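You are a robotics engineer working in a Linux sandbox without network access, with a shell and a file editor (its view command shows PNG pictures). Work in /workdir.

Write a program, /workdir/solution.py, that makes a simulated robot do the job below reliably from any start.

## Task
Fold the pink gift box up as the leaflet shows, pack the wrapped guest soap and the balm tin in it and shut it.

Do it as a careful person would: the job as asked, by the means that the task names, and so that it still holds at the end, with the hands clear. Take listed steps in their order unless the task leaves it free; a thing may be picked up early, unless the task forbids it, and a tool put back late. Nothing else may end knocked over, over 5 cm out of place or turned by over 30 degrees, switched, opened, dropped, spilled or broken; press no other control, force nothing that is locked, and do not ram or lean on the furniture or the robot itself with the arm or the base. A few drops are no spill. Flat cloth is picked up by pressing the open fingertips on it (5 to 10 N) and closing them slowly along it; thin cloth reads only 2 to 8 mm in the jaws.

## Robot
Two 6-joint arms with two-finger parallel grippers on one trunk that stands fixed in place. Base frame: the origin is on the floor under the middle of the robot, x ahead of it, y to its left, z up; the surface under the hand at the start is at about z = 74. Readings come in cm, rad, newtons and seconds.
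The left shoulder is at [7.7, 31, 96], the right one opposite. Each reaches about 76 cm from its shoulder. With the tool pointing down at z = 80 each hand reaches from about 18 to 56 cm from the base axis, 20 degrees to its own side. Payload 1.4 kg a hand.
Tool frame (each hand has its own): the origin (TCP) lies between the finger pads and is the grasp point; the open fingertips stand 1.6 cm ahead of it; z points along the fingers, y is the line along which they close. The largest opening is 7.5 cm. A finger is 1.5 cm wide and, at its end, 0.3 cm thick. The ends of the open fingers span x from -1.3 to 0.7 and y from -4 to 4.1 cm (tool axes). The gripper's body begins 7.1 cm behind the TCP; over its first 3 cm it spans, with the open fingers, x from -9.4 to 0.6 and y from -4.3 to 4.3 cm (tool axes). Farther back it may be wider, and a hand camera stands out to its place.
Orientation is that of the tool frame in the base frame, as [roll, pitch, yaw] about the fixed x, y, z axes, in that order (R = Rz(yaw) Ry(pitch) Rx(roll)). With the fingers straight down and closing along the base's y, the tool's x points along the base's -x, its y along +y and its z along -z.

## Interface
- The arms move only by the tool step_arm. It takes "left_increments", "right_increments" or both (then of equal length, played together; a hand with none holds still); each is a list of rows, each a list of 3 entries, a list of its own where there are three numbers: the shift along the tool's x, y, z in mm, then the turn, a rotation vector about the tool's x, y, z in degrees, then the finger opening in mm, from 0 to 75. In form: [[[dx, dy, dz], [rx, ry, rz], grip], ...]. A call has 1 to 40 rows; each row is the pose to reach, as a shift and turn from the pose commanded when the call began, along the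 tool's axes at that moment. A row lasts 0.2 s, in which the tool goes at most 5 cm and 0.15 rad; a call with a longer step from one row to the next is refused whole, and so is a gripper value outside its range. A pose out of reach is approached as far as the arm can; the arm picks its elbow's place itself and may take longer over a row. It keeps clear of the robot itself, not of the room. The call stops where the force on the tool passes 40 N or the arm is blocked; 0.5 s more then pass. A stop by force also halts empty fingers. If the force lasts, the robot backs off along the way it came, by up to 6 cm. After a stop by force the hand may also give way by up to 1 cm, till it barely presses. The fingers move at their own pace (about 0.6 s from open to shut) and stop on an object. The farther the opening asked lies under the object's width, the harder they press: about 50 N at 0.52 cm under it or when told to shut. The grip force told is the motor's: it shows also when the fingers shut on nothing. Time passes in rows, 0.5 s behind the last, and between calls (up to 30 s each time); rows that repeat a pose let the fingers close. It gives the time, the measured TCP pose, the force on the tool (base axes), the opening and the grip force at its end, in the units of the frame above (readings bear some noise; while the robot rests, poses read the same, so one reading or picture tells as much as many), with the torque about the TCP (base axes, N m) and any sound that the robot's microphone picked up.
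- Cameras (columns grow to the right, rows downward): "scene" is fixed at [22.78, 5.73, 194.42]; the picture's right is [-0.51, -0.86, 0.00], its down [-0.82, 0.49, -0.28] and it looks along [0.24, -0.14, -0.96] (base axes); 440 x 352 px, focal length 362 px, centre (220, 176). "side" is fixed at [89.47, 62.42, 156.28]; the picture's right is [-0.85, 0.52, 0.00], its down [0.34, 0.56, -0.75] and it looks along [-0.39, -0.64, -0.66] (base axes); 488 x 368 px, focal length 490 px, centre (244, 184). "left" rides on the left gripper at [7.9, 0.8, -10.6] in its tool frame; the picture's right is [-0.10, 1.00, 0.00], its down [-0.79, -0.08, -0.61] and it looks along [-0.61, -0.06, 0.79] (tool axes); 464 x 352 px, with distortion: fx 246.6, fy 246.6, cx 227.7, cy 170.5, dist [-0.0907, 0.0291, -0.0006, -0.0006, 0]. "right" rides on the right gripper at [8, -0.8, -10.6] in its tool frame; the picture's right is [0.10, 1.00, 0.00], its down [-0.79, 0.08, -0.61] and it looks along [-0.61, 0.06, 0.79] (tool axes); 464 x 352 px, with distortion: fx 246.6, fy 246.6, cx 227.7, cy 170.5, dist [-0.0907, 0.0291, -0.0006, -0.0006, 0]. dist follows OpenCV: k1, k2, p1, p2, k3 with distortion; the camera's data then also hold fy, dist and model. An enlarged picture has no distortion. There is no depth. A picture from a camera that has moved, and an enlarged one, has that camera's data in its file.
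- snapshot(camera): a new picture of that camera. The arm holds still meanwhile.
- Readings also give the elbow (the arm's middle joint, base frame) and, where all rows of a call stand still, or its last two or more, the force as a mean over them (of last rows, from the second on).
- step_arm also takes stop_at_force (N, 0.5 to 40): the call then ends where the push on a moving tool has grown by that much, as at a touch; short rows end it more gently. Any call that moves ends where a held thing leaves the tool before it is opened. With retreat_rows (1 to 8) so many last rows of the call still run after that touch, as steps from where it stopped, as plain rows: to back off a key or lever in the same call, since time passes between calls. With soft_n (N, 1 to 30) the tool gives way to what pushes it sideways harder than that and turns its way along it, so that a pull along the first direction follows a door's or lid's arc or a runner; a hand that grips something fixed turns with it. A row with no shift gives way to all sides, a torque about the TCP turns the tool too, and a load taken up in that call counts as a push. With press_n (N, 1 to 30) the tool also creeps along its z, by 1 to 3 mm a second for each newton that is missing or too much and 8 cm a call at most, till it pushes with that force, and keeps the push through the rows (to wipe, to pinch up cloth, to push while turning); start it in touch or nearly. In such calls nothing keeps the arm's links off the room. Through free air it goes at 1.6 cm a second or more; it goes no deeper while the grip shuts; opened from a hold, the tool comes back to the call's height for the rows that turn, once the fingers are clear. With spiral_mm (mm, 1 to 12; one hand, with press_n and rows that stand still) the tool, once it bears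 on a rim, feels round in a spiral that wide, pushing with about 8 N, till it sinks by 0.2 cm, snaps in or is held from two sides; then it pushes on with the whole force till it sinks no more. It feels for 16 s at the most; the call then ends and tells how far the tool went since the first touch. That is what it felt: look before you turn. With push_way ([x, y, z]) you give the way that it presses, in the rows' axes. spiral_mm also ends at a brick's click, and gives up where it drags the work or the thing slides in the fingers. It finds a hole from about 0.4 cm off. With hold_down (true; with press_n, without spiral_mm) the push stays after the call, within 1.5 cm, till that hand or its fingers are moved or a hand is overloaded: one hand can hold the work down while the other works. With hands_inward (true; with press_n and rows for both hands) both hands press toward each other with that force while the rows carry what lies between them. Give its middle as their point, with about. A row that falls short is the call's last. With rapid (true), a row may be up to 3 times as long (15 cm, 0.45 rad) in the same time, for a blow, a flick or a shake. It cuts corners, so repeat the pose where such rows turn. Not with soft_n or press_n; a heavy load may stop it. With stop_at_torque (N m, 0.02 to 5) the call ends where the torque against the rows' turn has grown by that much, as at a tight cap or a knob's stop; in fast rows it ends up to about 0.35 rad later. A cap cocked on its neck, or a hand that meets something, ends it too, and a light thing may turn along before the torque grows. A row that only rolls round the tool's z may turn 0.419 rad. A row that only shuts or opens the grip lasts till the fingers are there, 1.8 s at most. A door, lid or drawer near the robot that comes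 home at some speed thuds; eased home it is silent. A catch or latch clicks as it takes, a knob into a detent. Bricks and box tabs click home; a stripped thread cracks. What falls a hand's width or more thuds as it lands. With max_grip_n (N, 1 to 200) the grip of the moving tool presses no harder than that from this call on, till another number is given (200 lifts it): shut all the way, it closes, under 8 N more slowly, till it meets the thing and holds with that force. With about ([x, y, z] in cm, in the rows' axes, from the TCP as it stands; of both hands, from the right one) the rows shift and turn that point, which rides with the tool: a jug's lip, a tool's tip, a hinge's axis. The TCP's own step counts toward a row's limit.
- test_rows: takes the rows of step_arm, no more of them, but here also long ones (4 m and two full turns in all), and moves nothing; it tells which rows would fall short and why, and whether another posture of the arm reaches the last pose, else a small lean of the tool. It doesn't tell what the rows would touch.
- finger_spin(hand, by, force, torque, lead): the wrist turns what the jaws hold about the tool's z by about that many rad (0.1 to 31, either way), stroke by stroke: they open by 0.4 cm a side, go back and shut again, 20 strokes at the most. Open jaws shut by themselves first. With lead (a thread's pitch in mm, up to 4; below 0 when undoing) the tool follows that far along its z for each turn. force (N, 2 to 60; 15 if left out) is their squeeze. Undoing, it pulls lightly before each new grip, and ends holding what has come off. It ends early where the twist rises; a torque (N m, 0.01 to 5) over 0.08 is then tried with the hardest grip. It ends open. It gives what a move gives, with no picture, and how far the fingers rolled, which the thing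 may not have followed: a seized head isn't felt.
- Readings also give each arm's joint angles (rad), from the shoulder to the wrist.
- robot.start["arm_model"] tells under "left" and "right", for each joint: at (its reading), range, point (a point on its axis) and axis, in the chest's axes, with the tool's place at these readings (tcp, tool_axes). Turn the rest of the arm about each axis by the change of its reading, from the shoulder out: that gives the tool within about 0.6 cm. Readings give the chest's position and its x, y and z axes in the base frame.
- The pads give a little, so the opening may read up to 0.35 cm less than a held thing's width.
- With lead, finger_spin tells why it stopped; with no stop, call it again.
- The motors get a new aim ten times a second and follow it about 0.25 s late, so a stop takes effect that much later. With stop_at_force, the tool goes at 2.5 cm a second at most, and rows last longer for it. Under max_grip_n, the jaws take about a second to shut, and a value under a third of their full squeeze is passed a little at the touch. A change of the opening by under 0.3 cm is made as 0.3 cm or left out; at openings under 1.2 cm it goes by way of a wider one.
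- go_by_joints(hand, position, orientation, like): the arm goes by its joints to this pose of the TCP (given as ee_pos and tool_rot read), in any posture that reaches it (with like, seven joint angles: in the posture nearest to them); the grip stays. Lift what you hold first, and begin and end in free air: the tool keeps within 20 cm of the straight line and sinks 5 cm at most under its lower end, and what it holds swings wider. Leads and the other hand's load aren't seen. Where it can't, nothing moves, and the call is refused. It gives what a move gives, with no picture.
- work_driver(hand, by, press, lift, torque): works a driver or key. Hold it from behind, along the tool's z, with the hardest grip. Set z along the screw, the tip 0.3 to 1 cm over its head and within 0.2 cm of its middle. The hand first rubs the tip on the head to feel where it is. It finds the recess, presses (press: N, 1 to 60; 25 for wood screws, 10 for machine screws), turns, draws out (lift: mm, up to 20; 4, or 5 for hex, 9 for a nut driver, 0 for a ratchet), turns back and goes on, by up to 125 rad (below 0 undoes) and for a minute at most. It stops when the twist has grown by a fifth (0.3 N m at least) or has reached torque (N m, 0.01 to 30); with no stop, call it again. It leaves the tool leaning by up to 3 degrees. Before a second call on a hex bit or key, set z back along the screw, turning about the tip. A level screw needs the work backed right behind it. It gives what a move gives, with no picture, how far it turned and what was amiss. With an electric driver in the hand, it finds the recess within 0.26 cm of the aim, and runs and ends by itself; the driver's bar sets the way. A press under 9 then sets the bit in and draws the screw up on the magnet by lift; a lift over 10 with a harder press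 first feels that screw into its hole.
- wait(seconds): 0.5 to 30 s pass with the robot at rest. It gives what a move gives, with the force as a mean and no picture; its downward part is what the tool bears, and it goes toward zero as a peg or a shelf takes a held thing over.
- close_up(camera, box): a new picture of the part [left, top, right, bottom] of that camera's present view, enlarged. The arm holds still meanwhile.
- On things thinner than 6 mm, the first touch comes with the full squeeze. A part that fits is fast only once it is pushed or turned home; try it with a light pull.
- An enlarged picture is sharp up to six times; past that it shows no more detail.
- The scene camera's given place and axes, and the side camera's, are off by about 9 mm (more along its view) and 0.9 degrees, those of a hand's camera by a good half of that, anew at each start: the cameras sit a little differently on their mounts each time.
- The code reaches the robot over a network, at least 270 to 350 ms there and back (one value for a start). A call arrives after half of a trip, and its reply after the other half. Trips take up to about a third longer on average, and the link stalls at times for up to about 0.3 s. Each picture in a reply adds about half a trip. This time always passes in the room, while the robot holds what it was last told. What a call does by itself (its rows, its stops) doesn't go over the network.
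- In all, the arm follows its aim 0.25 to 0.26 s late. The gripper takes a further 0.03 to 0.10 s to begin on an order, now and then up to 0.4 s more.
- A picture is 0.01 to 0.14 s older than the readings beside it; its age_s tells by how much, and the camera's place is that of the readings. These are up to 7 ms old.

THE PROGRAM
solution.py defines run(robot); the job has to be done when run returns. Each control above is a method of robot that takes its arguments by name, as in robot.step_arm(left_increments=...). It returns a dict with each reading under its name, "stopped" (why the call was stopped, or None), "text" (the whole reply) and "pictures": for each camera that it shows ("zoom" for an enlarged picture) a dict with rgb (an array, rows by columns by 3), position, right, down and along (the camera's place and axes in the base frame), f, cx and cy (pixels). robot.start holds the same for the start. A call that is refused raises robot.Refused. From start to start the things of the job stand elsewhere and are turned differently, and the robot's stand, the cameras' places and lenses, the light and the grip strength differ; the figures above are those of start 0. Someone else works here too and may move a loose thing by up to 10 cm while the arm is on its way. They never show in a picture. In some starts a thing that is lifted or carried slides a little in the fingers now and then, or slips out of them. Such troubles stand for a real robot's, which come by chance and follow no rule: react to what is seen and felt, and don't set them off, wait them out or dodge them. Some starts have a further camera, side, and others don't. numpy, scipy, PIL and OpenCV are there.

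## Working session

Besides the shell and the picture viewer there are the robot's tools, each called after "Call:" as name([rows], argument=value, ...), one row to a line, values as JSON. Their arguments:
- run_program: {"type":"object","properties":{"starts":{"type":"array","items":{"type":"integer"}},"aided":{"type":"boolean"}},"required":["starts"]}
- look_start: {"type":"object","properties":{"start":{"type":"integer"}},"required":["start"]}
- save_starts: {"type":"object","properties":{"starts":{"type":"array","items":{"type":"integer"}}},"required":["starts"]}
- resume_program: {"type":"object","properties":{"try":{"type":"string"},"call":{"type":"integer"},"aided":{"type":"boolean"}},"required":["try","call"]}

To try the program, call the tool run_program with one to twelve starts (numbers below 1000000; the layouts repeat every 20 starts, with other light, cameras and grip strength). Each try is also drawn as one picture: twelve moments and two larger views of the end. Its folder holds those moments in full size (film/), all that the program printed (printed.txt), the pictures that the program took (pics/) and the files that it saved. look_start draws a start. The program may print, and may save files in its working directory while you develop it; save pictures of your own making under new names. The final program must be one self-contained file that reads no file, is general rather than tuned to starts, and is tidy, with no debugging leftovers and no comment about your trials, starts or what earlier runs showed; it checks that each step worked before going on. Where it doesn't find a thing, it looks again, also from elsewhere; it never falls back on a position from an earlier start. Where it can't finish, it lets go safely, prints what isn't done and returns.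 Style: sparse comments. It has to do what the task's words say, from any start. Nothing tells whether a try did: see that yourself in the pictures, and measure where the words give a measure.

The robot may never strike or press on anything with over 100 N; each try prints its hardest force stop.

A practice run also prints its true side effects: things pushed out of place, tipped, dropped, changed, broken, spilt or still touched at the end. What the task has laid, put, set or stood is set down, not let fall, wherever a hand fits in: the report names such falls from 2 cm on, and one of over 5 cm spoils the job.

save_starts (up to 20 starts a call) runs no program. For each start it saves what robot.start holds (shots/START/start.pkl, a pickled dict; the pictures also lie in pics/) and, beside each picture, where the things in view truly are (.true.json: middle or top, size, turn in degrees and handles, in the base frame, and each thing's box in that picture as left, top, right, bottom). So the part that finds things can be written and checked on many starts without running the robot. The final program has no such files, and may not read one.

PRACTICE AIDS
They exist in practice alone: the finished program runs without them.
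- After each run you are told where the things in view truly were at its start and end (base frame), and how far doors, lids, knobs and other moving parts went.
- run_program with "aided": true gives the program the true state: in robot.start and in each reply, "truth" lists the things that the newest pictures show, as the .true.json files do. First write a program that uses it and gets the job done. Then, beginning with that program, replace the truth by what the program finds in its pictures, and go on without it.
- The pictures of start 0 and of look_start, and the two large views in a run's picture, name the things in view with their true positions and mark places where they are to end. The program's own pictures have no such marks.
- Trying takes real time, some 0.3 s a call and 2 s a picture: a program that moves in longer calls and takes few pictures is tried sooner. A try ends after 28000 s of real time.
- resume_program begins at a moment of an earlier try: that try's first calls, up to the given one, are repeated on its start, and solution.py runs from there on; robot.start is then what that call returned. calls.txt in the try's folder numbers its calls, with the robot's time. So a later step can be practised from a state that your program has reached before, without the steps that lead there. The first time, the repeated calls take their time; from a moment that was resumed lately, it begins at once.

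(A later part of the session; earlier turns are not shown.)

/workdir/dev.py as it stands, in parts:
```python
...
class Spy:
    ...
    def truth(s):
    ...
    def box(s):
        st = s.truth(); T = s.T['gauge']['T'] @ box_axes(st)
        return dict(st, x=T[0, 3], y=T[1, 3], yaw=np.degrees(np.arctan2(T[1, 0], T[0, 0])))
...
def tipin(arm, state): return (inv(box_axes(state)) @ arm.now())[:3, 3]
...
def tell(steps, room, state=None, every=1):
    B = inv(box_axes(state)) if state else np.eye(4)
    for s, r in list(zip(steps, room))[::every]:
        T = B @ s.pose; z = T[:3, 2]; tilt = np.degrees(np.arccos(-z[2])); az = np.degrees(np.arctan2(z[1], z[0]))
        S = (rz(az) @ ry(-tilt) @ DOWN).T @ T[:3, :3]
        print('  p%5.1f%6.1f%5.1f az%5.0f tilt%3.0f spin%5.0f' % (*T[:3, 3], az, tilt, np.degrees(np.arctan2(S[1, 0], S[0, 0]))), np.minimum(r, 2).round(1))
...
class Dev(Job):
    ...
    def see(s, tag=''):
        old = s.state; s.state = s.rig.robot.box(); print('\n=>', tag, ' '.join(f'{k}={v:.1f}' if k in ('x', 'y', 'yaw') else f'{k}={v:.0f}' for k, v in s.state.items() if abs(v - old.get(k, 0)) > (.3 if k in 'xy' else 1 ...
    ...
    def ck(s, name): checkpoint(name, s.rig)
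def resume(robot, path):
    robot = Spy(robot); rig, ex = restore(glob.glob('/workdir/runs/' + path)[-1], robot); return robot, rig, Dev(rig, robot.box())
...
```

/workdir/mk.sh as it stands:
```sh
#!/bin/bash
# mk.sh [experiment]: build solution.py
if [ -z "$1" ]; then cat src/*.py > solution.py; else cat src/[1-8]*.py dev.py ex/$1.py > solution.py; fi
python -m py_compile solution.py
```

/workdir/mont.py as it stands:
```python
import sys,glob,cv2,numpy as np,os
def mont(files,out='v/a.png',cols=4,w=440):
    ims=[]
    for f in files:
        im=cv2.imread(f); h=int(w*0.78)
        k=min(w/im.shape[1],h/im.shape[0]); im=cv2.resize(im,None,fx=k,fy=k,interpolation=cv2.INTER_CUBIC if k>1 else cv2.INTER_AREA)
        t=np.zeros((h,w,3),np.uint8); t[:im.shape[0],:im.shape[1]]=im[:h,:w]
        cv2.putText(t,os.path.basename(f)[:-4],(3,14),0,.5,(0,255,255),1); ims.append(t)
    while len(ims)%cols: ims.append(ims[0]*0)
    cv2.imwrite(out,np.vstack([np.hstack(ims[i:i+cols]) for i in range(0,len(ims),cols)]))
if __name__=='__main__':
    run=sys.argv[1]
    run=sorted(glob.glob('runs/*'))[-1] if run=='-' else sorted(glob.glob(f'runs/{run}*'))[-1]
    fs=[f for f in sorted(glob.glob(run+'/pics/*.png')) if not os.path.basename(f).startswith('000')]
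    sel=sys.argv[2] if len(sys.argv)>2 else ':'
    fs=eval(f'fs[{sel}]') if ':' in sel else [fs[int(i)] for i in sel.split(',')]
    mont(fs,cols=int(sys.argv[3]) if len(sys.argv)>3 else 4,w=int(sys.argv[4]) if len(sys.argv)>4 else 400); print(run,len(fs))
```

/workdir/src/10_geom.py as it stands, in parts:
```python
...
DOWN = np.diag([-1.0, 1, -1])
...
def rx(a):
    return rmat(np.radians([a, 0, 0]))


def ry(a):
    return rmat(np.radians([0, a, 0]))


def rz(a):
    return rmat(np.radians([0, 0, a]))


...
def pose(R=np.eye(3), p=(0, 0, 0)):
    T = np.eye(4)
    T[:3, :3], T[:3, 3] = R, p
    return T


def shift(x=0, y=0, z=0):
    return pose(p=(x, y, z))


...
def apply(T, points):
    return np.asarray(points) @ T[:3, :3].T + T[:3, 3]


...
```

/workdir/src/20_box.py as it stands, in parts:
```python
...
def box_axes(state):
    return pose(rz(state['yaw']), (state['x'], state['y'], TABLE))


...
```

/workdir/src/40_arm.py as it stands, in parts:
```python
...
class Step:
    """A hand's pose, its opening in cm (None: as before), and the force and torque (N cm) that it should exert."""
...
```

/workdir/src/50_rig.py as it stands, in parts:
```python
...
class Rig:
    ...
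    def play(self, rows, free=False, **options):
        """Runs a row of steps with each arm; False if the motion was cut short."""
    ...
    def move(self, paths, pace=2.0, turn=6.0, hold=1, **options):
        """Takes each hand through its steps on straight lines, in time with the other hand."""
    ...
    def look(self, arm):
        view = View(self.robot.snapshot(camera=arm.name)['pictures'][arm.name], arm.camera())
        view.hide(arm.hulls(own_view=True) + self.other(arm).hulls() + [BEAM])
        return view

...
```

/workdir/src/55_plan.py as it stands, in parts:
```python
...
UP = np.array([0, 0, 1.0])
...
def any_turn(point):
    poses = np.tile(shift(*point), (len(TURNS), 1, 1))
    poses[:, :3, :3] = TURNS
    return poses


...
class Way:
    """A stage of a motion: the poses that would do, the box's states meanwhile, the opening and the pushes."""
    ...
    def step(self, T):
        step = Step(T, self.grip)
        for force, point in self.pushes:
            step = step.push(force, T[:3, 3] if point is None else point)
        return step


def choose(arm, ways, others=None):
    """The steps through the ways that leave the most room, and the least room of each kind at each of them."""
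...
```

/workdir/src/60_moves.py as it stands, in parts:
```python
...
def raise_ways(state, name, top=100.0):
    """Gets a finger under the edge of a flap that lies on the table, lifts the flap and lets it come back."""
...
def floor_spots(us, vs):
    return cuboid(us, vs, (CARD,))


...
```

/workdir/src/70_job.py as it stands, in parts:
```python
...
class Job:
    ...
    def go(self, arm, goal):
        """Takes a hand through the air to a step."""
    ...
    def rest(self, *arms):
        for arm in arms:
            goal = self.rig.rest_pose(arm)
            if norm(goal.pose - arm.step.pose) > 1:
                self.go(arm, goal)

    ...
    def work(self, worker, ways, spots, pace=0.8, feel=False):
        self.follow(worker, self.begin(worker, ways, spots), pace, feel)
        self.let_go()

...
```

Call:
resume_program(try="054_start4", call=331, aided=true)

```text
start 4: the program ran to its end; ended at 837 s after 19 calls; force stops 0; side effects: none; picture: runs/055_start4/film.png
truly, at the start (base frame, cm): pink gift box middle [32.2, -17.3, 74.1], turned -93.0 degrees; wrapped guest soap middle [43.8, 26.1, 75.4], turned -95.0 degrees; pink gift box inside top [32.6, -17.4, 74.3], turned -93.0 degrees; balm tin middle [43.0, 16.8, 75.3], turned -95.0 degrees; pink gift box back wall middle [41.2, -17.8, 74.1], turned to -0.0 degrees (shut 90.0, open 0.0); pink gift box left inner wall middle [33.1, 2.3, 74.1], turned to 0.0 degrees (shut 90.0, open 0.0); pink gift box left wall top middle [32.9, -1.4, 74.1], turned to 0.0 degrees (shut 90.0, open 0.0); pink gift box left back ear middle [41.6, -6.8, 74.1], turned to 0.0 degrees (shut 90.0, open 0.0); pink gift box left outer wall middle [32.7, -5.1, 74.1], turned to -0.0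 degrees (shut 90.0, open 0.0); pink gift box front wall middle [23.1, -16.9, 74.1], turned to -0.0 degrees (shut 90.0, open 0.0); pink gift box right back ear middle [40.5, -28.8, 74.1], turned to 0.0 degrees (shut 90.0, open 0.0); pink gift box right outer wall middle [31.6, -29.6, 74.1], turned to -0.0 degrees (shut 90.0, open 0.0); pink gift box lid middle [50.1, -18.2, 74.1], turned to -0.0 degrees (shut 90.0, open 0.0); pink gift box left front ear middle [23.8, -5.9, 74.1], turned to -0.0 degrees (shut 90.0, open 0.0); pink gift box left lid wing middle [50.6, -8.0, 74.1], turned to 0.0 degrees (shut 90.0, open 0.0); bamboo tray middle [43.4, 22.0, 74.6], turned -95.0 degrees
truly, at the end (base frame, cm): pink gift box middle [39.6, -21.3, 74.1], turned -91.0 degrees; wrapped guest soap middle [43.8, 26.1, 75.4], turned -95.0 degrees; pink gift box inside top [40.0, -21.3, 74.3], turned -91.0 degrees; balm tin middle [43.0, 16.8, 75.3], turned -95.0 degrees; pink gift box right lid wing middle [45.7, -31.5, 86.4], turned to 1.0 degrees (shut 90.0, open 0.0); pink gift box right inner wall middle [39.4, -40.9, 74.2], turned to 0.1 degrees (shut 90.0, open 0.0); pink gift box right wall top middle [39.5, -37.2, 74.2], turned to 0.2 degrees (shut 90.0, open 0.0); pink gift box right front ear middle [36.4, -30.1, 77.4], turned to 80.5 degrees (shut 90.0, open 0.0); pink gift box right outer wall middle [39.5, -33.5, 74.2], turned to 0.1 degrees (shut 90.0, open 0.0); pink gift box right back ear middle [43.0, -30.3, 77.6], turned to 77.0 degrees (shut 90.0, open 0.0); pink gift box tuck flap middle [46.0, -21.3, 94.9], turned to 0.8 degrees (shut 90.0, open 0.0); pink gift box lid middle [45.9, -21.3, 86.4], turned to 3.1 degrees (shut 90.0, open 0.0); pink gift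 box front wall middle [34.0, -21.2, 77.5], turned to 91.0 degrees (shut 90.0, open 0.0); bamboo tray middle [43.4, 22.0, 74.6], turned -95.0 degrees; pink gift box back wall middle [45.5, -21.3, 77.6], turned to 85.8 degrees (shut 90.0, open 0.0); pink gift box left wall top middle [39.7, -12.7, 81.1], turned to 69.4 degrees (shut 90.0, open 0.0)
truly, parts that move: pink gift box back wall turns from 90 (shut) to 0 (open) degrees: -0 at the start, -0 to 92.2 on the way, 85.8 at the end; pink gift box left inner wall turns from 90 (shut) to 0 (open) degrees: 0 at the start, 0 to 110.7 on the way, 109.4 at the end; pink gift box left wall top turns from 90 (shut) to 0 (open) degrees: 0 at the start, 0 to 99.6 on the way, 69.4 at the end; pink gift box left back ear turns from 90 (shut) to 0 (open) degrees: 0 at the start, 0 to 90 on the way, 89.5 at the end; pink gift box left outer wall turns from 90 (shut) to 0 (open) degrees: -0 at the start, -0 to 90.4 on the way, 89.9 at the end; pink gift box front wall turns from 90 (shut) to 0 (open) degrees: -0 at the start, -0 to 92.3 on the way, 91 at the end; pink gift box right back ear turns from 90 (shut) to 0 (open) degrees: 0 at the start, 0 to 77.7 on the way, 77 at the end; pink gift box right outer wall turns from 90 (shut) to 0 (open) degrees: -0 at the start, -0 to 2.1 on the way, 0.1 at the end
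in 89.8 69.5 108.7 86.2 91.2 w2.64 f0 [-0.04  8.53  2.7 ]
pinch 8 90.0 69.4 110.7 86.2 91.2 w0.89 f19 [-0.13  8.57  2.42]
down 90.0 70.2 109.9 86.2 91.1 w0.89 f20 [-0.22  8.68  2.18]
pinch 16 90.0 69.8 110.3 86.2 91.1 w0.89 f19 [-0.2   8.75  2.35]
open 89.9 69.4 109.5 86.2 91.1 w2.59 f0 [-0.2   8.74  2.35]
 [344]>> left hand OOR: row 2 (row 2: the arm can't take that pose from this posture; short by 0.3 cm and 0.07 rad)
 [345]>> left hand OOR: row 1 (row 1: the arm can't take that pose from this posture; short by 0.9 cm and 0.052 rad)
press 8 89.9 69.4 109.5 85.8 91.1 w0.00 f44 [-0.24  8.7   8.19]
 [346]>> left hand OOR: row 1 (row 1: the arm can't take that pose from this posture; short by 0.4 cm and 0.017 rad)
press 16 89.9 69.4 109.5 85.8 91.1 w0.00 f44 [-0.5   8.95  7.71]
 [347]>> left hand OOR: row 2 (row 2: the arm can't take that pose from this posture; short by 1.0 cm and 0.035 rad)
press 26 89.9 69.4 109.4 85.8 91.1 w0.00 f45 [-0.51  9.24  7.28]
 [348]>> left hand OOR: row 1 (row 1: the arm can't take that pose from this posture; short by 0.5 cm and 0.052 rad)
off 89.9 69.4 109.4 85.8 91.0 w0.00 f45 [-0.57  9.29  7.24]
## checkpoint s3 call 348 t=831
```

```bash
cd /workdir && cat > ex/e27.py <<'E'
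def run(robot):
    robot,rig,job=resume(robot,'054_start4/ck_s2.pkl'); L,R=rig.arms
    def rep(tag):
        t=robot.truth(); print(tag,' '.join('%.1f'%t[k] for k in ('outerL','topL','innerL','back','front')),'w%.2f f%.0f'%(L.width,robot.last['left_gripper_force']),tipin(L,job.state))
    job.rest(R)
    B=box_axes(job.state)
    (s,),room=choose(L,[Way(any_turn(apply(B,(0,8.35,7.4))),[job.state],0,[(-30*UP,None)])]); tell([s],room,job.state); T=s.pose
    job.go(L,Step(shift(z=1.5)@T,0)); rig.move({L:[Step(T)]},pace=.7)
    for f in (5,10,18,28):
        rig.move({L:[Step(T,0,(0,0,-f))]},hold=2); rep('press %d'%f)
    rig.move({L:[Step(T),Step(shift(z=3)@T)]}); rep('off'); job.ck('s3')
    job.state=robot.box()
    T=B@pose(rx(35)@ry(-25)@DOWN,(-3,-3,9)); job.go(L,Step(B@pose(ry(-25)@DOWN,(-3,8,14)),7.5)); job.rest(L)
    job.go(R,Step(B@pose(rz(90)@ry(-20)@DOWN,(-1,-3,9)),7.5)); rig.look(R)
    robot.close_up(camera='right',box=[140,20,320,160])
E
./mk.sh e27; python -c "
from mont import mont
import glob
mont(glob.glob('runs/055_start4/pics/*.png'),cols=1,w=600)"
```

```text
(no output)
```

View /workdir/v/a.png

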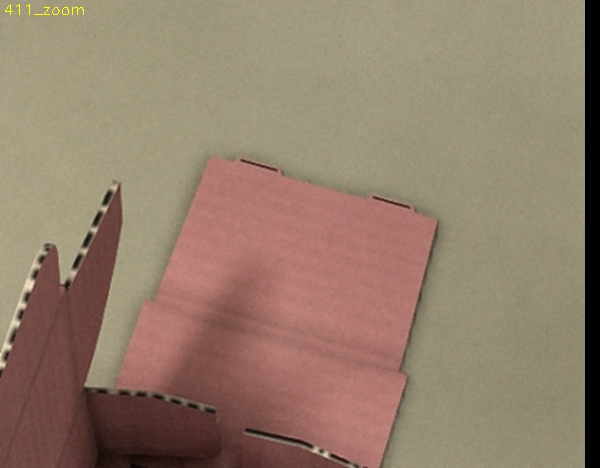

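Call:
resume_program(try="054_start4", call=331, aided=true)

```text
start 4: the program ran to its end; ended at 849 s after 19 calls; force stops 0; side effects: none; picture: runs/056_start4/film.png
truly, at the start (base frame, cm): pink gift box middle [32.2, -17.3, 74.1], turned -93.0 degrees; wrapped guest soap middle [43.8, 26.1, 75.4], turned -95.0 degrees; pink gift box inside top [32.6, -17.4, 74.3], turned -93.0 degrees; balm tin middle [43.0, 16.8, 75.3], turned -95.0 degrees; pink gift box back wall middle [41.2, -17.8, 74.1], turned to -0.0 degrees (shut 90.0, open 0.0); pink gift box left inner wall middle [33.1, 2.3, 74.1], turned to 0.0 degrees (shut 90.0, open 0.0); pink gift box left wall top middle [32.9, -1.4, 74.1], turned to 0.0 degrees (shut 90.0, open 0.0); pink gift box left back ear middle [41.6, -6.8, 74.1], turned to 0.0 degrees (shut 90.0, open 0.0); pink gift box left outer wall middle [32.7, -5.1, 74.1], turned to -0.0 degrees (shut 90.0, open 0.0); pink gift box front wall middle [23.1, -16.9, 74.1], turned to -0.0 degrees (shut 90.0, open 0.0); pink gift box right back ear middle [40.5, -28.8, 74.1], turned to 0.0 degrees (shut 90.0, open 0.0); pink gift box right outer wall middle [31.6, -29.6, 74.1], turned to -0.0 degrees (shut 90.0, open 0.0); pink gift box lid middle [50.1, -18.2, 74.1], turned to -0.0 degrees (shut 90.0, open 0.0); pink gift box left front ear middle [23.8, -5.9, 74.1], turned to -0.0 degrees (shut 90.0, open 0.0); pink gift box left lid wing middle [50.6, -8.0, 74.1], turned to 0.0 degrees (shut 90.0, open 0.0); bamboo tray middle [43.4, 22.0, 74.6], turned -95.0 degrees
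truly, at the end (base frame, cm): pink gift box middle [39.5, -21.6, 74.1], turned -89.0 degrees; wrapped guest soap middle [43.8, 26.1, 75.4], turned -95.0 degrees; pink gift box inside top [39.9, -21.6, 74.3], turned -89.0 degrees; balm tin middle [43.0, 16.8, 75.3], turned -95.0 degrees; pink gift box lid middle [45.6, -21.5, 86.4], turned to 3.3 degrees (shut 90.0, open 0.0); pink gift box front wall middle [33.9, -21.7, 77.5], turned to 91.2 degrees (shut 90.0, open 0.0); pink gift box right front ear middle [36.5, -30.5, 77.4], turned to 80.5 degrees (shut 90.0, open 0.0); pink gift box right lid wing middle [45.7, -31.7, 86.4], turned to 1.0 degrees (shut 90.0, open 0.0); pink gift box right back ear middle [43.0, -30.6, 77.6], turned to 77.1 degrees (shut 90.0, open 0.0); pink gift box back wall middle [45.3, -21.5, 77.6], turned to 86.2 degrees (shut 90.0, open 0.0); pink gift box left wall top middle [39.3, -13.1, 81.1], turned to 69.7 degrees (shut 90.0, open 0.0); pink gift box tuck flap middle [45.6, -21.5, 94.9], turned to 0.8 degrees (shut 90.0, open 0.0); pink gift box right outer wall middle [39.7, -33.8, 74.2], turned to 0.1 degrees (shut 90.0, open 0.0); pink gift box left inner wall middle [39.3, -13.5, 77.8], turned to 108.1 degrees (shut 90.0, open 0.0); pink gift box left front ear middle [36.3, -13.1, 77.4], turned to 89.5 degrees (shut 90.0, open 0.0); pink gift box left outer wall middle [39.3, -12.8, 77.6], turned to 89.8 degrees (shut 90.0, open 0.0)
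truly, parts that move: pink gift box back wall turns from 90 (shut) to 0 (open) degrees: -0 at the start, -0 to 86.2 on the way, 86.2 at the end; pink gift box left inner wall turns from 90 (shut) to 0 (open) degrees: 0 at the start, 0 to 108.7 on the way, 108.1 at the end; pink gift box left wall top turns from 90 (shut) to 0 (open) degrees: 0 at the start, 0 to 70.3 on the way, 69.7 at the end; pink gift box left back ear turns from 90 (shut) to 0 (open) degrees: 0 at the start, 0 to 0 on the way, 0 at the end; pink gift box left outer wall turns from 90 (shut) to 0 (open) degrees: -0 at the start, -0 to 89.8 on the way, 89.8 at the end; pink gift box front wall turns from 90 (shut) to 0 (open) degrees: -0 at the start, -0 to 91.2 on the way, 91.2 at the end; pink gift box right back ear turns from 90 (shut) to 0 (open) degrees: 0 at the start, 0 to 77.1 on the way, 77.1 at the end; pink gift box right outer wall turns from 90 (shut) to 0 (open) degrees: -0 at the start, -0 to 0.1 on the way, 0.1 at the end
  p -0.0   8.3  7.4 az  -62 tilt 12 spin   84 [0.9 2.  2.  2. ]
press 5 89.8 69.7 108.5 86.2 91.2 w0.00 f40 [-0.09  8.37  7.14]
press 10 89.8 69.8 108.2 86.2 91.2 w0.00 f40 [-0.11  8.42  7.02]
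press 18 89.8 70.1 108.0 86.2 91.2 w0.00 f40 [-0.24  8.62  6.82]
press 28 89.8 70.3 107.7 86.2 91.2 w0.00 f40 [-0.54  8.85  6.26]
off 89.8 69.7 108.1 86.2 91.2 w0.00 f40 [-0.16  8.37  9.76]
## checkpoint s3 call 341 t=824
```

```bash
cd /workdir && python -c "
from mont import mont
import glob
mont(sorted(glob.glob('runs/056_start4/pics/*.png')),cols=2,w=560)"
```

```text
(no output)
```

View /workdir/v/a.png

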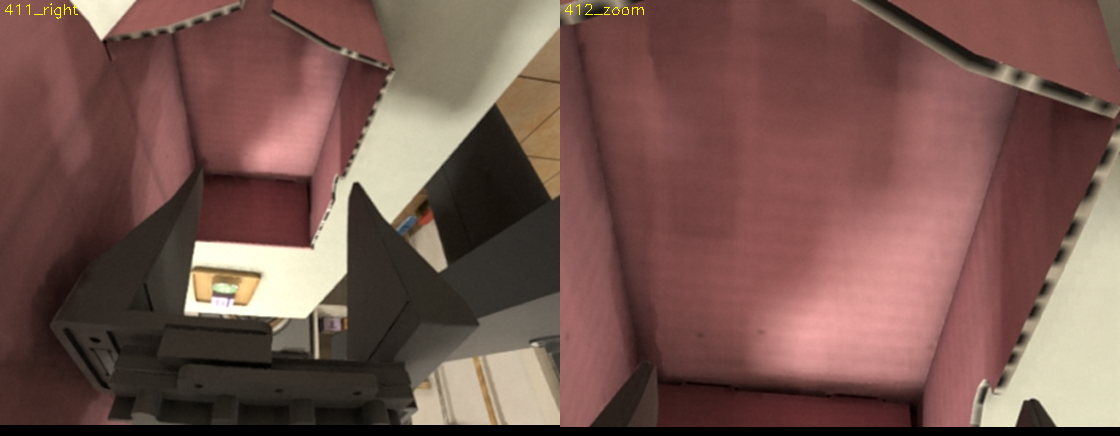

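```bash
cd /workdir && cat > ex/e27.py <<'E'
def run(robot):
    robot,rig,job=resume(robot,'054_start4/ck_s2.pkl'); L,R=rig.arms
    def rep(tag):
        t=robot.truth(); print(tag,' '.join('%.1f'%t[k] for k in ('outerL','topL','innerL','back','front')),'w%.2f f%.0f'%(L.width,robot.last['left_gripper_force']),tipin(L,job.state))
    job.rest(R)
    B=box_axes(job.state)
    T=B@pose(ry(-25)@DOWN,(0,8.47,3.2))
    job.go(L,Step(shift(z=6.5)@T,2.6)); rig.move({L:[Step(T)]},pace=1); rep('in')
    rig.move({L:[Step(T,0)]},hold=10,max_grip_n=5); rep('pinch 5')
    for f in (6,12,20):
        rig.move({L:[Step(T,0,(0,0,-f))]},hold=3); rep('down %d'%f)
    rig.move({L:[Step(T,0)]},hold=3); rep('up')
    rig.move({L:[Step(T,2.6)]},hold=4,max_grip_n=200); rep('open')
    rig.move({L:[Step(shift(z=6.5)@T)]}); rep('off'); job.ck('s3')
E
./mk.sh e27
```

```text
(no output)
```

Call:
resume_program(try="054_start4", call=331, aided=true)

```text
start 4: the program ran to its end; ended at 828 s after 13 calls; force stops 0; side effects: gift box left side is still touched; gift box left inner is still touched; gift box front is still touched; picture: runs/057_start4/film.png
truly, at the start (base frame, cm): pink gift box middle [32.2, -17.3, 74.1], turned -93.0 degrees; wrapped guest soap middle [43.8, 26.1, 75.4], turned -95.0 degrees; pink gift box inside top [32.6, -17.4, 74.3], turned -93.0 degrees; balm tin middle [43.0, 16.8, 75.3], turned -95.0 degrees; pink gift box back wall middle [41.2, -17.8, 74.1], turned to -0.0 degrees (shut 90.0, open 0.0); pink gift box left inner wall middle [33.1, 2.3, 74.1], turned to 0.0 degrees (shut 90.0, open 0.0); pink gift box left wall top middle [32.9, -1.4, 74.1], turned to 0.0 degrees (shut 90.0, open 0.0); pink gift box left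 back ear middle [41.6, -6.8, 74.1], turned to 0.0 degrees (shut 90.0, open 0.0); pink gift box left outer wall middle [32.7, -5.1, 74.1], turned to -0.0 degrees (shut 90.0, open 0.0); pink gift box front wall middle [23.1, -16.9, 74.1], turned to -0.0 degrees (shut 90.0, open 0.0); pink gift box right back ear middle [40.5, -28.8, 74.1], turned to 0.0 degrees (shut 90.0, open 0.0); pink gift box right outer wall middle [31.6, -29.6, 74.1], turned to -0.0 degrees (shut 90.0, open 0.0); pink gift box lid middle [50.1, -18.2, 74.1], turned to -0.0 degrees (shut 90.0, open 0.0); pink gift box left front ear middle [23.8, -5.9, 74.1], turned to -0.0 degrees (shut 90.0, open 0.0); pink gift box left lid wing middle [50.6, -8.0, 74.1], turned to 0.0 degrees (shut 90.0, open 0.0); bamboo tray middle [43.4, 22.0, 74.6], turned -95.0 degrees
truly, at the end (base frame, cm): pink gift box middle [38.0, -20.3, 78.5], turned -88.0 degrees; wrapped guest soap middle [43.8, 26.1, 75.4], turned -95.0 degrees; pink gift box inside top [38.5, -20.3, 78.4], turned -88.0 degrees; balm tin middle [43.0, 16.8, 75.3], turned -95.0 degrees; pink gift box left inner wall middle [39.7, -13.7, 82.7], turned to 86.9 degrees (shut 90.0, open 0.0); pink gift box left front ear middle [36.5, -12.4, 83.9], turned to 89.4 degrees (shut 90.0, open 0.0); pink gift box left outer wall middle [39.3, -11.7, 82.5], turned to 88.4 degrees (shut 90.0, open 0.0); pink gift box left wall top middle [41.0, -12.2, 85.5], turned to 70.8 degrees (shut 90.0, open 0.0); pink gift box front wall middle [34.6, -21.1, 84.1], turned to 88.1 degrees (shut 90.0, open 0.0); pink gift box back wall middle [44.9, -20.1, 78.6], turned to 84.0 degrees (shut 90.0, open 0.0); pink gift box left lid wing middle [49.3, -10.6, 87.2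], turned to 1.3 degrees (shut 90.0, open 0.0); pink gift box lid middle [49.7, -20.7, 86.0], turned to 3.2 degrees (shut 90.0, open 0.0); pink gift box right front ear middle [37.1, -29.7, 81.9], turned to 80.5 degrees (shut 90.0, open 0.0); pink gift box right back ear middle [43.2, -29.3, 78.8], turned to 77.0 degrees (shut 90.0, open 0.0); pink gift box tuck flap middle [54.1, -21.3, 93.3], turned to 0.8 degrees (shut 90.0, open 0.0); pink gift box right outer wall middle [38.6, -32.5, 77.2], turned to 2.3 degrees (shut 90.0, open 0.0)
truly, parts that move: pink gift box back wall turns from 90 (shut) to 0 (open) degrees: -0 at the start, -0 to 86.2 on the way, 84 at the end; pink gift box left inner wall turns from 90 (shut) to 0 (open) degrees: 0 at the start, 0 to 110.6 on the way, 86.9 at the end; pink gift box left wall top turns from 90 (shut) to 0 (open) degrees: 0 at the start, 0 to 70.8 on the way, 70.8 at the end; pink gift box left back ear turns from 90 (shut) to 0 (open) degrees: 0 at the start, 0 to 0 on the way, 0 at the end; pink gift box left outer wall turns from 90 (shut) to 0 (open) degrees: -0 at the start, -0 to 90 on the way, 88.4 at the end; pink gift box front wall turns from 90 (shut) to 0 (open) degrees: -0 at the start, -0 to 91.2 on the way, 88.1 at the end; pink gift box right back ear turns from 90 (shut) to 0 (open) degrees: 0 at the start, 0 to 77.1 on the way, 77 at the end; pink gift box right outer wall turns from 90 (shut) to 0 (open) degrees: -0 at the start, -0 to 2.3 on the way, 2.3 at the end
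in 89.8 69.5 108.7 86.2 91.2 w2.64 f0 [0.07 8.67 3.26]
pinch 5 90.0 69.4 110.6 86.2 91.2 w0.88 f20 [-0.    8.62  3.08]
down 6 90.0 69.4 110.6 86.2 91.2 w0.88 f21 [-0.07  8.66  2.96]
down 12 90.0 69.4 110.6 86.2 91.2 w0.88 f21 [-0.19  8.7   2.85]
down 20 90.0 69.7 110.3 86.2 91.2 w0.88 f21 [-0.35  8.82  2.66]
up 90.0 69.6 110.4 86.2 91.2 w0.88 f20 [0.05 8.64 3.12]
open 88.6 70.7 90.1 85.6 91.1 w2.59 f0 [0.06 8.51 3.  ]
off 88.4 70.8 86.9 84.0 88.2 w2.60 f0 [-0.06  8.76  8.48]
## checkpoint s3 call 344 t=828
```

```bash
cd /workdir && cat > ex/e27.py <<'E'
def run(robot):
    robot,rig,job=resume(robot,'054_start4/ck_s2.pkl'); L,R=rig.arms
    job.watch=('outerL','topL','innerL'); job.quiet=0
    job.log=lambda what,*a: print(' '.join('%.1f'%robot.truth()[k] for k in job.watch),tipin(L,job.state),a[2].force.round(0)) if what=='step' else print(a[0].min(0)) if what=='plan' else 0
    st=job.state; B=box_axes(st)
    def way(v,z,out=0,down=0): return Way(any_turn(apply(B,(0,v,z))),[st],0,[(B[:3,:3]@(0,out,-down),None)],10)
    ways=[way(6.5,2.5),way(7.55,2.3)]+[way(7.7,2.2,f,.5*f) for f in (3,5,7,9,12,15,12,8,4)]+[way(7.6,2.2),way(6.5,2.5)]
    job.work(L,ways,np.array([-2,-4])); job.ck('s3')
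E
./mk.sh e27
```

```text
(no output)
```

Call:
resume_program(try="054_start4", call=331, aided=true)

```text
start 4: the program ran to its end; ended at 843 s after 21 calls; force stops 0; side effects: none; picture: runs/058_start4/film.png
truly, at the start (base frame, cm): pink gift box middle [32.2, -17.3, 74.1], turned -93.0 degrees; wrapped guest soap middle [43.8, 26.1, 75.4], turned -95.0 degrees; pink gift box inside top [32.6, -17.4, 74.3], turned -93.0 degrees; balm tin middle [43.0, 16.8, 75.3], turned -95.0 degrees; pink gift box back wall middle [41.2, -17.8, 74.1], turned to -0.0 degrees (shut 90.0, open 0.0); pink gift box left inner wall middle [33.1, 2.3, 74.1], turned to 0.0 degrees (shut 90.0, open 0.0); pink gift box left wall top middle [32.9, -1.4, 74.1], turned to 0.0 degrees (shut 90.0, open 0.0); pink gift box left back ear middle [41.6, -6.8, 74.1], turned to 0.0 degrees (shut 90.0, open 0.0); pink gift box left outer wall middle [32.7, -5.1, 74.1], turned to -0.0 degrees (shut 90.0, open 0.0); pink gift box front wall middle [23.1, -16.9, 74.1], turned to -0.0 degrees (shut 90.0, open 0.0); pink gift box right back ear middle [40.5, -28.8, 74.1], turned to 0.0 degrees (shut 90.0, open 0.0); pink gift box right outer wall middle [31.6, -29.6, 74.1], turned to -0.0 degrees (shut 90.0, open 0.0); pink gift box lid middle [50.1, -18.2, 74.1], turned to -0.0 degrees (shut 90.0, open 0.0); pink gift box left front ear middle [23.8, -5.9, 74.1], turned to -0.0 degrees (shut 90.0, open 0.0); pink gift box left lid wing middle [50.6, -8.0, 74.1], turned to 0.0 degrees (shut 90.0, open 0.0); bamboo tray middle [43.4, 22.0, 74.6], turned -95.0 degrees
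truly, at the end (base frame, cm): pink gift box middle [39.8, -25.2, 74.2], turned -90.0 degrees; wrapped guest soap middle [43.8, 26.1, 75.4], turned -95.0 degrees; pink gift box inside top [40.2, -25.2, 74.3], turned -90.0 degrees; balm tin middle [43.0, 16.8, 75.3], turned -95.0 degrees; pink gift box left outer wall middle [39.8, -16.4, 77.6], turned to 89.8 degrees (shut 90.0, open 0.0); pink gift box left inner wall middle [39.8, -17.2, 77.8], turned to 107.7 degrees (shut 90.0, open 0.0); pink gift box left front ear middle [36.7, -16.7, 77.4], turned to 89.5 degrees (shut 90.0, open 0.0); pink gift box left wall top middle [39.8, -16.7, 81.1], turned to 69.6 degrees (shut 90.0, open 0.0); pink gift box front wall middle [34.2, -25.2, 77.5], turned to 91.2 degrees (shut 90.0, open 0.0); pink gift box left lid wing middle [46.2, -15.0, 86.4], turned to 1.3 degrees (shut 90.0, open 0.0); pink gift box right front ear middle [36.7, -34.1, 77.4], turned to 80.5 degrees (shut 90.0, open 0.0); pink gift box lid middle [46.3, -25.2, 86.4], turned to 3.3 degrees (shut 90.0, open 0.0); pink gift box back wall middle [45.8, -25.2, 77.6], turned to 84.7 degrees (shut 90.0, open 0.0); pink gift box right back ear middle [43.3, -34.2, 77.6], turned to 77.0 degrees (shut 90.0, open 0.0); pink gift box right lid wing middle [46.3, -35.4, 86.4], turned to 1.0 degrees (shut 90.0, open 0.0); pink gift box tuck flap middle [46.5, -25.2, 94.9], turned to 0.8 degrees (shut 90.0, open 0.0)
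truly, parts that move: pink gift box back wall turns from 90 (shut) to 0 (open) degrees: -0 at the start, -0 to 86.2 on the way, 84.7 at the end; pink gift box left inner wall turns from 90 (shut) to 0 (open) degrees: 0 at the start, 0 to 108.7 on the way, 107.7 at the end; pink gift box left wall top turns from 90 (shut) to 0 (open) degrees: 0 at the start, 0 to 69.6 on the way, 69.6 at the end; pink gift box left back ear turns from 90 (shut) to 0 (open) degrees: 0 at the start, 0 to 0 on the way, 0 at the end; pink gift box left outer wall turns from 90 (shut) to 0 (open) degrees: -0 at the start, -0 to 89.9 on the way, 89.8 at the end; pink gift box front wall turns from 90 (shut) to 0 (open) degrees: -0 at the start, -0 to 91.2 on the way, 91.2 at the end; pink gift box right back ear turns from 90 (shut) to 0 (open) degrees: 0 at the start, 0 to 77.1 on the way, 77 at the end; pink gift box right outer wall turns from 90 (shut) to 0 (open) degrees: -0 at the start, -0 to 0.1 on the way, 0 at the end
[ 0.11  2.57  2.   -0.77]
89.8 69.5 108.3 [0.07 7.52 2.17] [0. 0. 0.]
89.8 69.5 108.2 [-0.    8.53  0.55] [-0.  3. -2.]
89.8 69.5 108.2 [0.09 8.65 0.49] [-0.  5. -2.]
89.8 69.5 108.1 [0.13 8.74 0.4 ] [-0.  7. -4.]
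89.8 69.5 108.1 [0.2  8.95 0.34] [-0.  9. -4.]
89.8 69.5 108.0 [0.18 9.14 0.2 ] [-0. 12. -6.]
89.8 69.5 108.0 [ 0.08  9.26 -0.09] [-0. 15. -8.]
89.8 69.6 107.9 [0.2  9.14 0.18] [-0. 12. -6.]
89.8 69.6 107.9 [0.16 9.03 0.35] [-0.  8. -4.]
89.8 69.6 107.8 [0.07 8.85 0.56] [-0.  4. -2.]
89.8 69.6 107.8 [-0.11  7.65  1.69] [0. 0. 0.]
89.8 69.6 107.8 [-0.03  6.38  2.45] [0. 0. 0.]
## checkpoint s3 call 352 t=843
```

```bash
cd /workdir && cat > ex/e27.py <<'E'
def run(robot):
    robot,rig,job=resume(robot,'054_start4/ck_s2.pkl'); L,R=rig.arms
    def rep(tag):
        t=robot.truth(); print(tag,' '.join('%.1f'%t[k] for k in ('outerL','topL','innerL')),'w%.2f f%.0f'%(L.width,robot.last['left_gripper_force']),tipin(L,job.state))
    job.rest(R)
    B=box_axes(job.state)
    T=B@pose(ry(-25)@DOWN,(0,8.47,2.0))
    job.go(L,Step(shift(z=6.5)@T,2.6)); rig.move({L:[Step(T)]},pace=1); rep('in')
    for g in (0,.8,0,.88,0,.95,0,1.02):
        rig.play({L:[Step(T,g,(0,0,-3))]*8}); rep('grip %.2f'%g)
        if robot.truth()['topL']>80: break
    rig.move({L:[Step(T,2.6)]},hold=4); rep('open'); job.ck('s3')
E
./mk.sh e27
```

```text
(no output)
```

Call:
resume_program(try="054_start4", call=331, aided=true)

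```text
start 4: the program ran to its end; ended at 840 s after 17 calls; force stops 0; side effects: none; picture: runs/059_start4/film.png
truly, at the start (base frame, cm): pink gift box middle [32.2, -17.3, 74.1], turned -93.0 degrees; wrapped guest soap middle [43.8, 26.1, 75.4], turned -95.0 degrees; pink gift box inside top [32.6, -17.4, 74.3], turned -93.0 degrees; balm tin middle [43.0, 16.8, 75.3], turned -95.0 degrees; pink gift box back wall middle [41.2, -17.8, 74.1], turned to -0.0 degrees (shut 90.0, open 0.0); pink gift box left inner wall middle [33.1, 2.3, 74.1], turned to 0.0 degrees (shut 90.0, open 0.0); pink gift box left wall top middle [32.9, -1.4, 74.1], turned to 0.0 degrees (shut 90.0, open 0.0); pink gift box left back ear middle [41.6, -6.8, 74.1], turned to 0.0 degrees (shut 90.0, open 0.0); pink gift box left outer wall middle [32.7, -5.1, 74.1], turned to -0.0 degrees (shut 90.0, open 0.0); pink gift box front wall middle [23.1, -16.9, 74.1], turned to -0.0 degrees (shut 90.0, open 0.0); pink gift box right back ear middle [40.5, -28.8, 74.1], turned to 0.0 degrees (shut 90.0, open 0.0); pink gift box right outer wall middle [31.6, -29.6, 74.1], turned to -0.0 degrees (shut 90.0, open 0.0); pink gift box lid middle [50.1, -18.2, 74.1], turned to -0.0 degrees (shut 90.0, open 0.0); pink gift box left front ear middle [23.8, -5.9, 74.1], turned to -0.0 degrees (shut 90.0, open 0.0); pink gift box left lid wing middle [50.6, -8.0, 74.1], turned to 0.0 degrees (shut 90.0, open 0.0); bamboo tray middle [43.4, 22.0, 74.6], turned -95.0 degrees
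truly, at the end (base frame, cm): pink gift box middle [39.3, -21.2, 74.1], turned -89.0 degrees; wrapped guest soap middle [43.8, 26.1, 75.4], turned -95.0 degrees; balm tin middle [43.0, 16.8, 75.3], turned -95.0 degrees; pink gift box left inner wall middle [39.2, -13.1, 77.7], turned to 99.9 degrees (shut 90.0, open 0.0); pink gift box left outer wall middle [39.2, -12.3, 77.6], turned to 89.7 degrees (shut 90.0, open 0.0); pink gift box left front ear middle [35.9, -12.7, 77.5], turned to 89.5 degrees (shut 90.0, open 0.0); pink gift box left wall top middle [39.2, -12.7, 81.0], turned to 79.4 degrees (shut 90.0, open 0.0); pink gift box front wall middle [33.5, -21.3, 77.5], turned to 87.6 degrees (shut 90.0, open 0.0); pink gift box back wall middle [45.2, -21.1, 77.6], turned to 86.0 degrees (shut 90.0, open 0.0); pink gift box left lid wing middle [45.3, -10.9, 86.4], turned to 1.3 degrees (shut 90.0, open 0.0); pink gift box lid middle [45.5, -21.1, 86.4], turned to 3.3 degrees (shut 90.0, open 0.0); pink gift box right front ear middle [36.2, -30.2, 77.5], turned to 80.4 degrees (shut 90.0, open 0.0); pink gift box right back ear middle [42.9, -30.2, 77.6], turned to 76.9 degrees (shut 90.0, open 0.0); pink gift box right outer wall middle [39.5, -33.4, 74.2], turned to 0.2 degrees (shut 90.0, open 0.0); pink gift box tuck flap middle [45.6, -21.1, 94.9], turned to 0.8 degrees (shut 90.0, open 0.0); pink gift box right lid wing middle [45.6, -31.3, 86.4], turned to 1.0 degrees (shut 90.0, open 0.0)
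truly, parts that move: pink gift box back wall turns from 90 (shut) to 0 (open) degrees: -0 at the start, -0 to 86.2 on the way, 86 at the end; pink gift box left inner wall turns from 90 (shut) to 0 (open) degrees: 0 at the start, 0 to 110.2 on the way, 99.9 at the end; pink gift box left wall top turns from 90 (shut) to 0 (open) degrees: 0 at the start, 0 to 79.4 on the way, 79.4 at the end; pink gift box left back ear turns from 90 (shut) to 0 (open) degrees: 0 at the start, 0 to 0 on the way, 0 at the end; pink gift box left outer wall turns from 90 (shut) to 0 (open) degrees: -0 at the start, -0 to 90 on the way, 89.7 at the end; pink gift box front wall turns from 90 (shut) to 0 (open) degrees: -0 at the start, -0 to 91.2 on the way, 87.6 at the end; pink gift box right back ear turns from 90 (shut) to 0 (open) degrees: 0 at the start, 0 to 77.1 on the way, 76.9 at the end; pink gift box right outer wall turns from 90 (shut) to 0 (open) degrees: -0 at the start, -0 to 0.4 on the way, 0.2 at the end
in 89.8 69.5 108.7 w2.64 f0 [0.12 8.14 2.73]
grip 0.00 90.0 69.9 110.2 w0.84 f58 [-0.02  8.28  2.48]
grip 0.80 90.0 69.9 110.2 w0.84 f58 [-0.02  8.28  2.48]
grip 0.00 90.0 69.9 110.2 w0.84 f58 [-0.02  8.28  2.48]
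grip 0.88 89.8 77.2 102.8 w0.96 f1 [-0.52  8.89  0.85]
grip 0.00 90.0 77.2 103.1 w0.86 f31 [-0.54  8.76  0.98]
grip 0.95 89.7 78.6 101.7 w0.95 f1 [-0.54  8.8   0.87]
grip 0.00 90.0 78.3 102.1 w0.84 f56 [-0.57  8.72  0.96]
grip 1.02 89.7 79.4 100.2 w1.06 f1 [-0.67  8.8   0.56]
open 89.7 79.4 99.9 w2.64 f0 [-0.34  8.51  1.64]
## checkpoint s3 call 348 t=840
```

```bash
cd /workdir; cat > ex/e27.py <<'E'
def run(robot):
    robot,rig,job=resume(robot,'059_start4/ck_s3.pkl'); L,R=rig.arms
    def rep(tag):
        t=robot.truth(); print(tag,' '.join('%.1f'%t[k] for k in ('outerL','topL','innerL')),tipin(L,job.state))
    B=box_axes(job.state)
    rig.move({L:[Step(shift(z=7.5)@L.step.pose)]}); job.see(); B=box_axes(job.state)
    (s,),room=choose(L,[Way(any_turn(apply(B,(0,8.3,7.25))),[job.state],0,[(-30*UP,None)])]); tell([s],room,job.state); T=s.pose
    job.go(L,Step(shift(z=1.5)@T,0)); rig.move({L:[Step(T)]},pace=.7)
    for f in (3,6,10,18,28):
        rig.move({L:[Step(T,0,(0,0,-f))]},hold=2); rep('press %d'%f)
    rig.move({L:[Step(T),Step(shift(z=3)@T)]}); rep('off'); job.see(); job.ck('s4')
    k,w=-1,R
    job.watch=('outerR',)
    job.work(w,raise_ways(job.state,'outerR',100),floor_spots((-2,0),(-2*k,-5*k))); job.see(); job.ck('s5')
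E
./mk.sh e27
```

```text
(no output)
```

Call:
resume_program(try="059_start4", call=348, aided=true)

```text
start 4: the program ran to its end; ended at 930 s after 44 calls; force stops 0; side effects: none; picture: runs/060_start4/film.png
truly, at the start (base frame, cm): pink gift box middle [32.2, -17.3, 74.1], turned -93.0 degrees; wrapped guest soap middle [43.8, 26.1, 75.4], turned -95.0 degrees; pink gift box inside top [32.6, -17.4, 74.3], turned -93.0 degrees; balm tin middle [43.0, 16.8, 75.3], turned -95.0 degrees; pink gift box back wall middle [41.2, -17.8, 74.1], turned to -0.0 degrees (shut 90.0, open 0.0); pink gift box left inner wall middle [33.1, 2.3, 74.1], turned to 0.0 degrees (shut 90.0, open 0.0); pink gift box left wall top middle [32.9, -1.4, 74.1], turned to 0.0 degrees (shut 90.0, open 0.0); pink gift box left back ear middle [41.6, -6.8, 74.1], turned to 0.0 degrees (shut 90.0, open 0.0); pink gift box left outer wall middle [32.7, -5.1, 74.1], turned to -0.0 degrees (shut 90.0, open 0.0); pink gift box front wall middle [23.1, -16.9, 74.1], turned to -0.0 degrees (shut 90.0, open 0.0); pink gift box right back ear middle [40.5, -28.8, 74.1], turned to 0.0 degrees (shut 90.0, open 0.0); pink gift box right outer wall middle [31.6, -29.6, 74.1], turned to -0.0 degrees (shut 90.0, open 0.0); pink gift box lid middle [50.1, -18.2, 74.1], turned to -0.0 degrees (shut 90.0, open 0.0); pink gift box left front ear middle [23.8, -5.9, 74.1], turned to -0.0 degrees (shut 90.0, open 0.0); pink gift box left lid wing middle [50.6, -8.0, 74.1], turned to 0.0 degrees (shut 90.0, open 0.0); bamboo tray middle [43.4, 22.0, 74.6], turned -95.0 degrees
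truly, at the end (base frame, cm): pink gift box middle [39.3, -21.1, 74.1], turned -89.0 degrees; wrapped guest soap middle [43.8, 26.1, 75.4], turned -95.0 degrees; balm tin middle [43.0, 16.8, 75.3], turned -95.0 degrees; pink gift box front wall middle [33.6, -21.2, 77.5], turned to 88.0 degrees (shut 90.0, open 0.0); pink gift box left front ear middle [35.9, -12.6, 77.5], turned to 89.5 degrees (shut 90.0, open 0.0); pink gift box right inner wall middle [39.6, -37.1, 82.2], turned to 2.3 degrees (shut 90.0, open 0.0); pink gift box left inner wall middle [39.2, -13.0, 77.6], turned to 90.0 degrees (shut 90.0, open 0.0); pink gift box left outer wall middle [39.2, -12.2, 77.6], turned to 89.6 degrees (shut 90.0, open 0.0); pink gift box left wall top middle [39.2, -12.6, 81.0], turned to 89.4 degrees (shut 90.0, open 0.0); pink gift box left back ear middle [42.4, -12.5, 77.5], turned to 89.5 degrees (shut 90.0, open 0.0); pink gift box back wall middle [45.1, -21.0, 77.6], turned to 87.7 degrees (shut 90.0, open 0.0); pink gift box right wall top middle [39.6, -35.0, 79.2], turned to 8.6 degrees (shut 90.0, open 0.0); pink gift box right lid wing middle [45.3, -31.2, 86.4], turned to 1.0 degrees (shut 90.0, open 0.0); pink gift box right front ear middle [36.2, -29.9, 77.5], turned to 84.1 degrees (shut 90.0, open 0.0); pink gift box lid middle [45.2, -21.0, 86.4], turned to 3.2 degrees (shut 90.0, open 0.0); pink gift box right back ear middle [42.8, -29.8, 77.5], turned to 83.8 degrees (shut 90.0, open 0.0)
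truly, parts that move: pink gift box back wall turns from 90 (shut) to 0 (open) degrees: -0 at the start, -0 to 88.2 on the way, 87.7 at the end; pink gift box left inner wall turns from 90 (shut) to 0 (open) degrees: 0 at the start, 0 to 110.2 on the way, 90 at the end; pink gift box left wall top turns from 90 (shut) to 0 (open) degrees: 0 at the start, 0 to 90.5 on the way, 89.4 at the end; pink gift box left back ear turns from 90 (shut) to 0 (open) degrees: 0 at the start, 0 to 89.5 on the way, 89.5 at the end; pink gift box left outer wall turns from 90 (shut) to 0 (open) degrees: -0 at the start, -0 to 90 on the way, 89.6 at the end; pink gift box front wall turns from 90 (shut) to 0 (open) degrees: -0 at the start, -0 to 91.2 on the way, 88 at the end; pink gift box right back ear turns from 90 (shut) to 0 (open) degrees: 0 at the start, 0 to 88 on the way, 83.8 at the end; pink gift box right outer wall turns from 90 (shut) to 0 (open) degrees: -0 at the start, -0 to 90.4 on the way, 44.8 at the end

=>  
  p  0.0   8.3  7.2 az  -61 tilt 12 spin   84 [0.9 2.  2.  2. ]
 [355]>> heard: click, click
press 3 89.6 81.6 97.7 [-0.03  8.39  7.05]
press 6 89.6 81.6 97.7 [-0.13  8.33  7.03]
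press 10 89.7 81.6 97.7 [-0.26  8.35  6.91]
press 18 89.6 87.6 92.7 [-0.32  8.56  6.65]
press 28 89.6 90.5 89.9 [-0.56  8.92  5.96]
off 89.6 89.5 89.9 [0.05 8.56 9.2 ]

=>  back=88 innerL=90 topL=90
## checkpoint s4 call 360 t=868
room [0.8 2.9 2.  0.5] hold [0.8 1.5 1.1 0.7]
0.1 0.1 0.1 0.1 0.5 1.9 2.5 0.6(-0.2,1.0,-0.2) 0.6 0.6 0.6 0.6 0.6 0.9 1.9 1.9 2.2(-0.0,-0.6,-0.6) 9(0.2,-0.7,-0.2) 35 56 77 90 72 45 45 
=>  back earR=84 outerR=45 innerR=2 topR=9 front earR=84
## checkpoint s5 call 392 t=929
```

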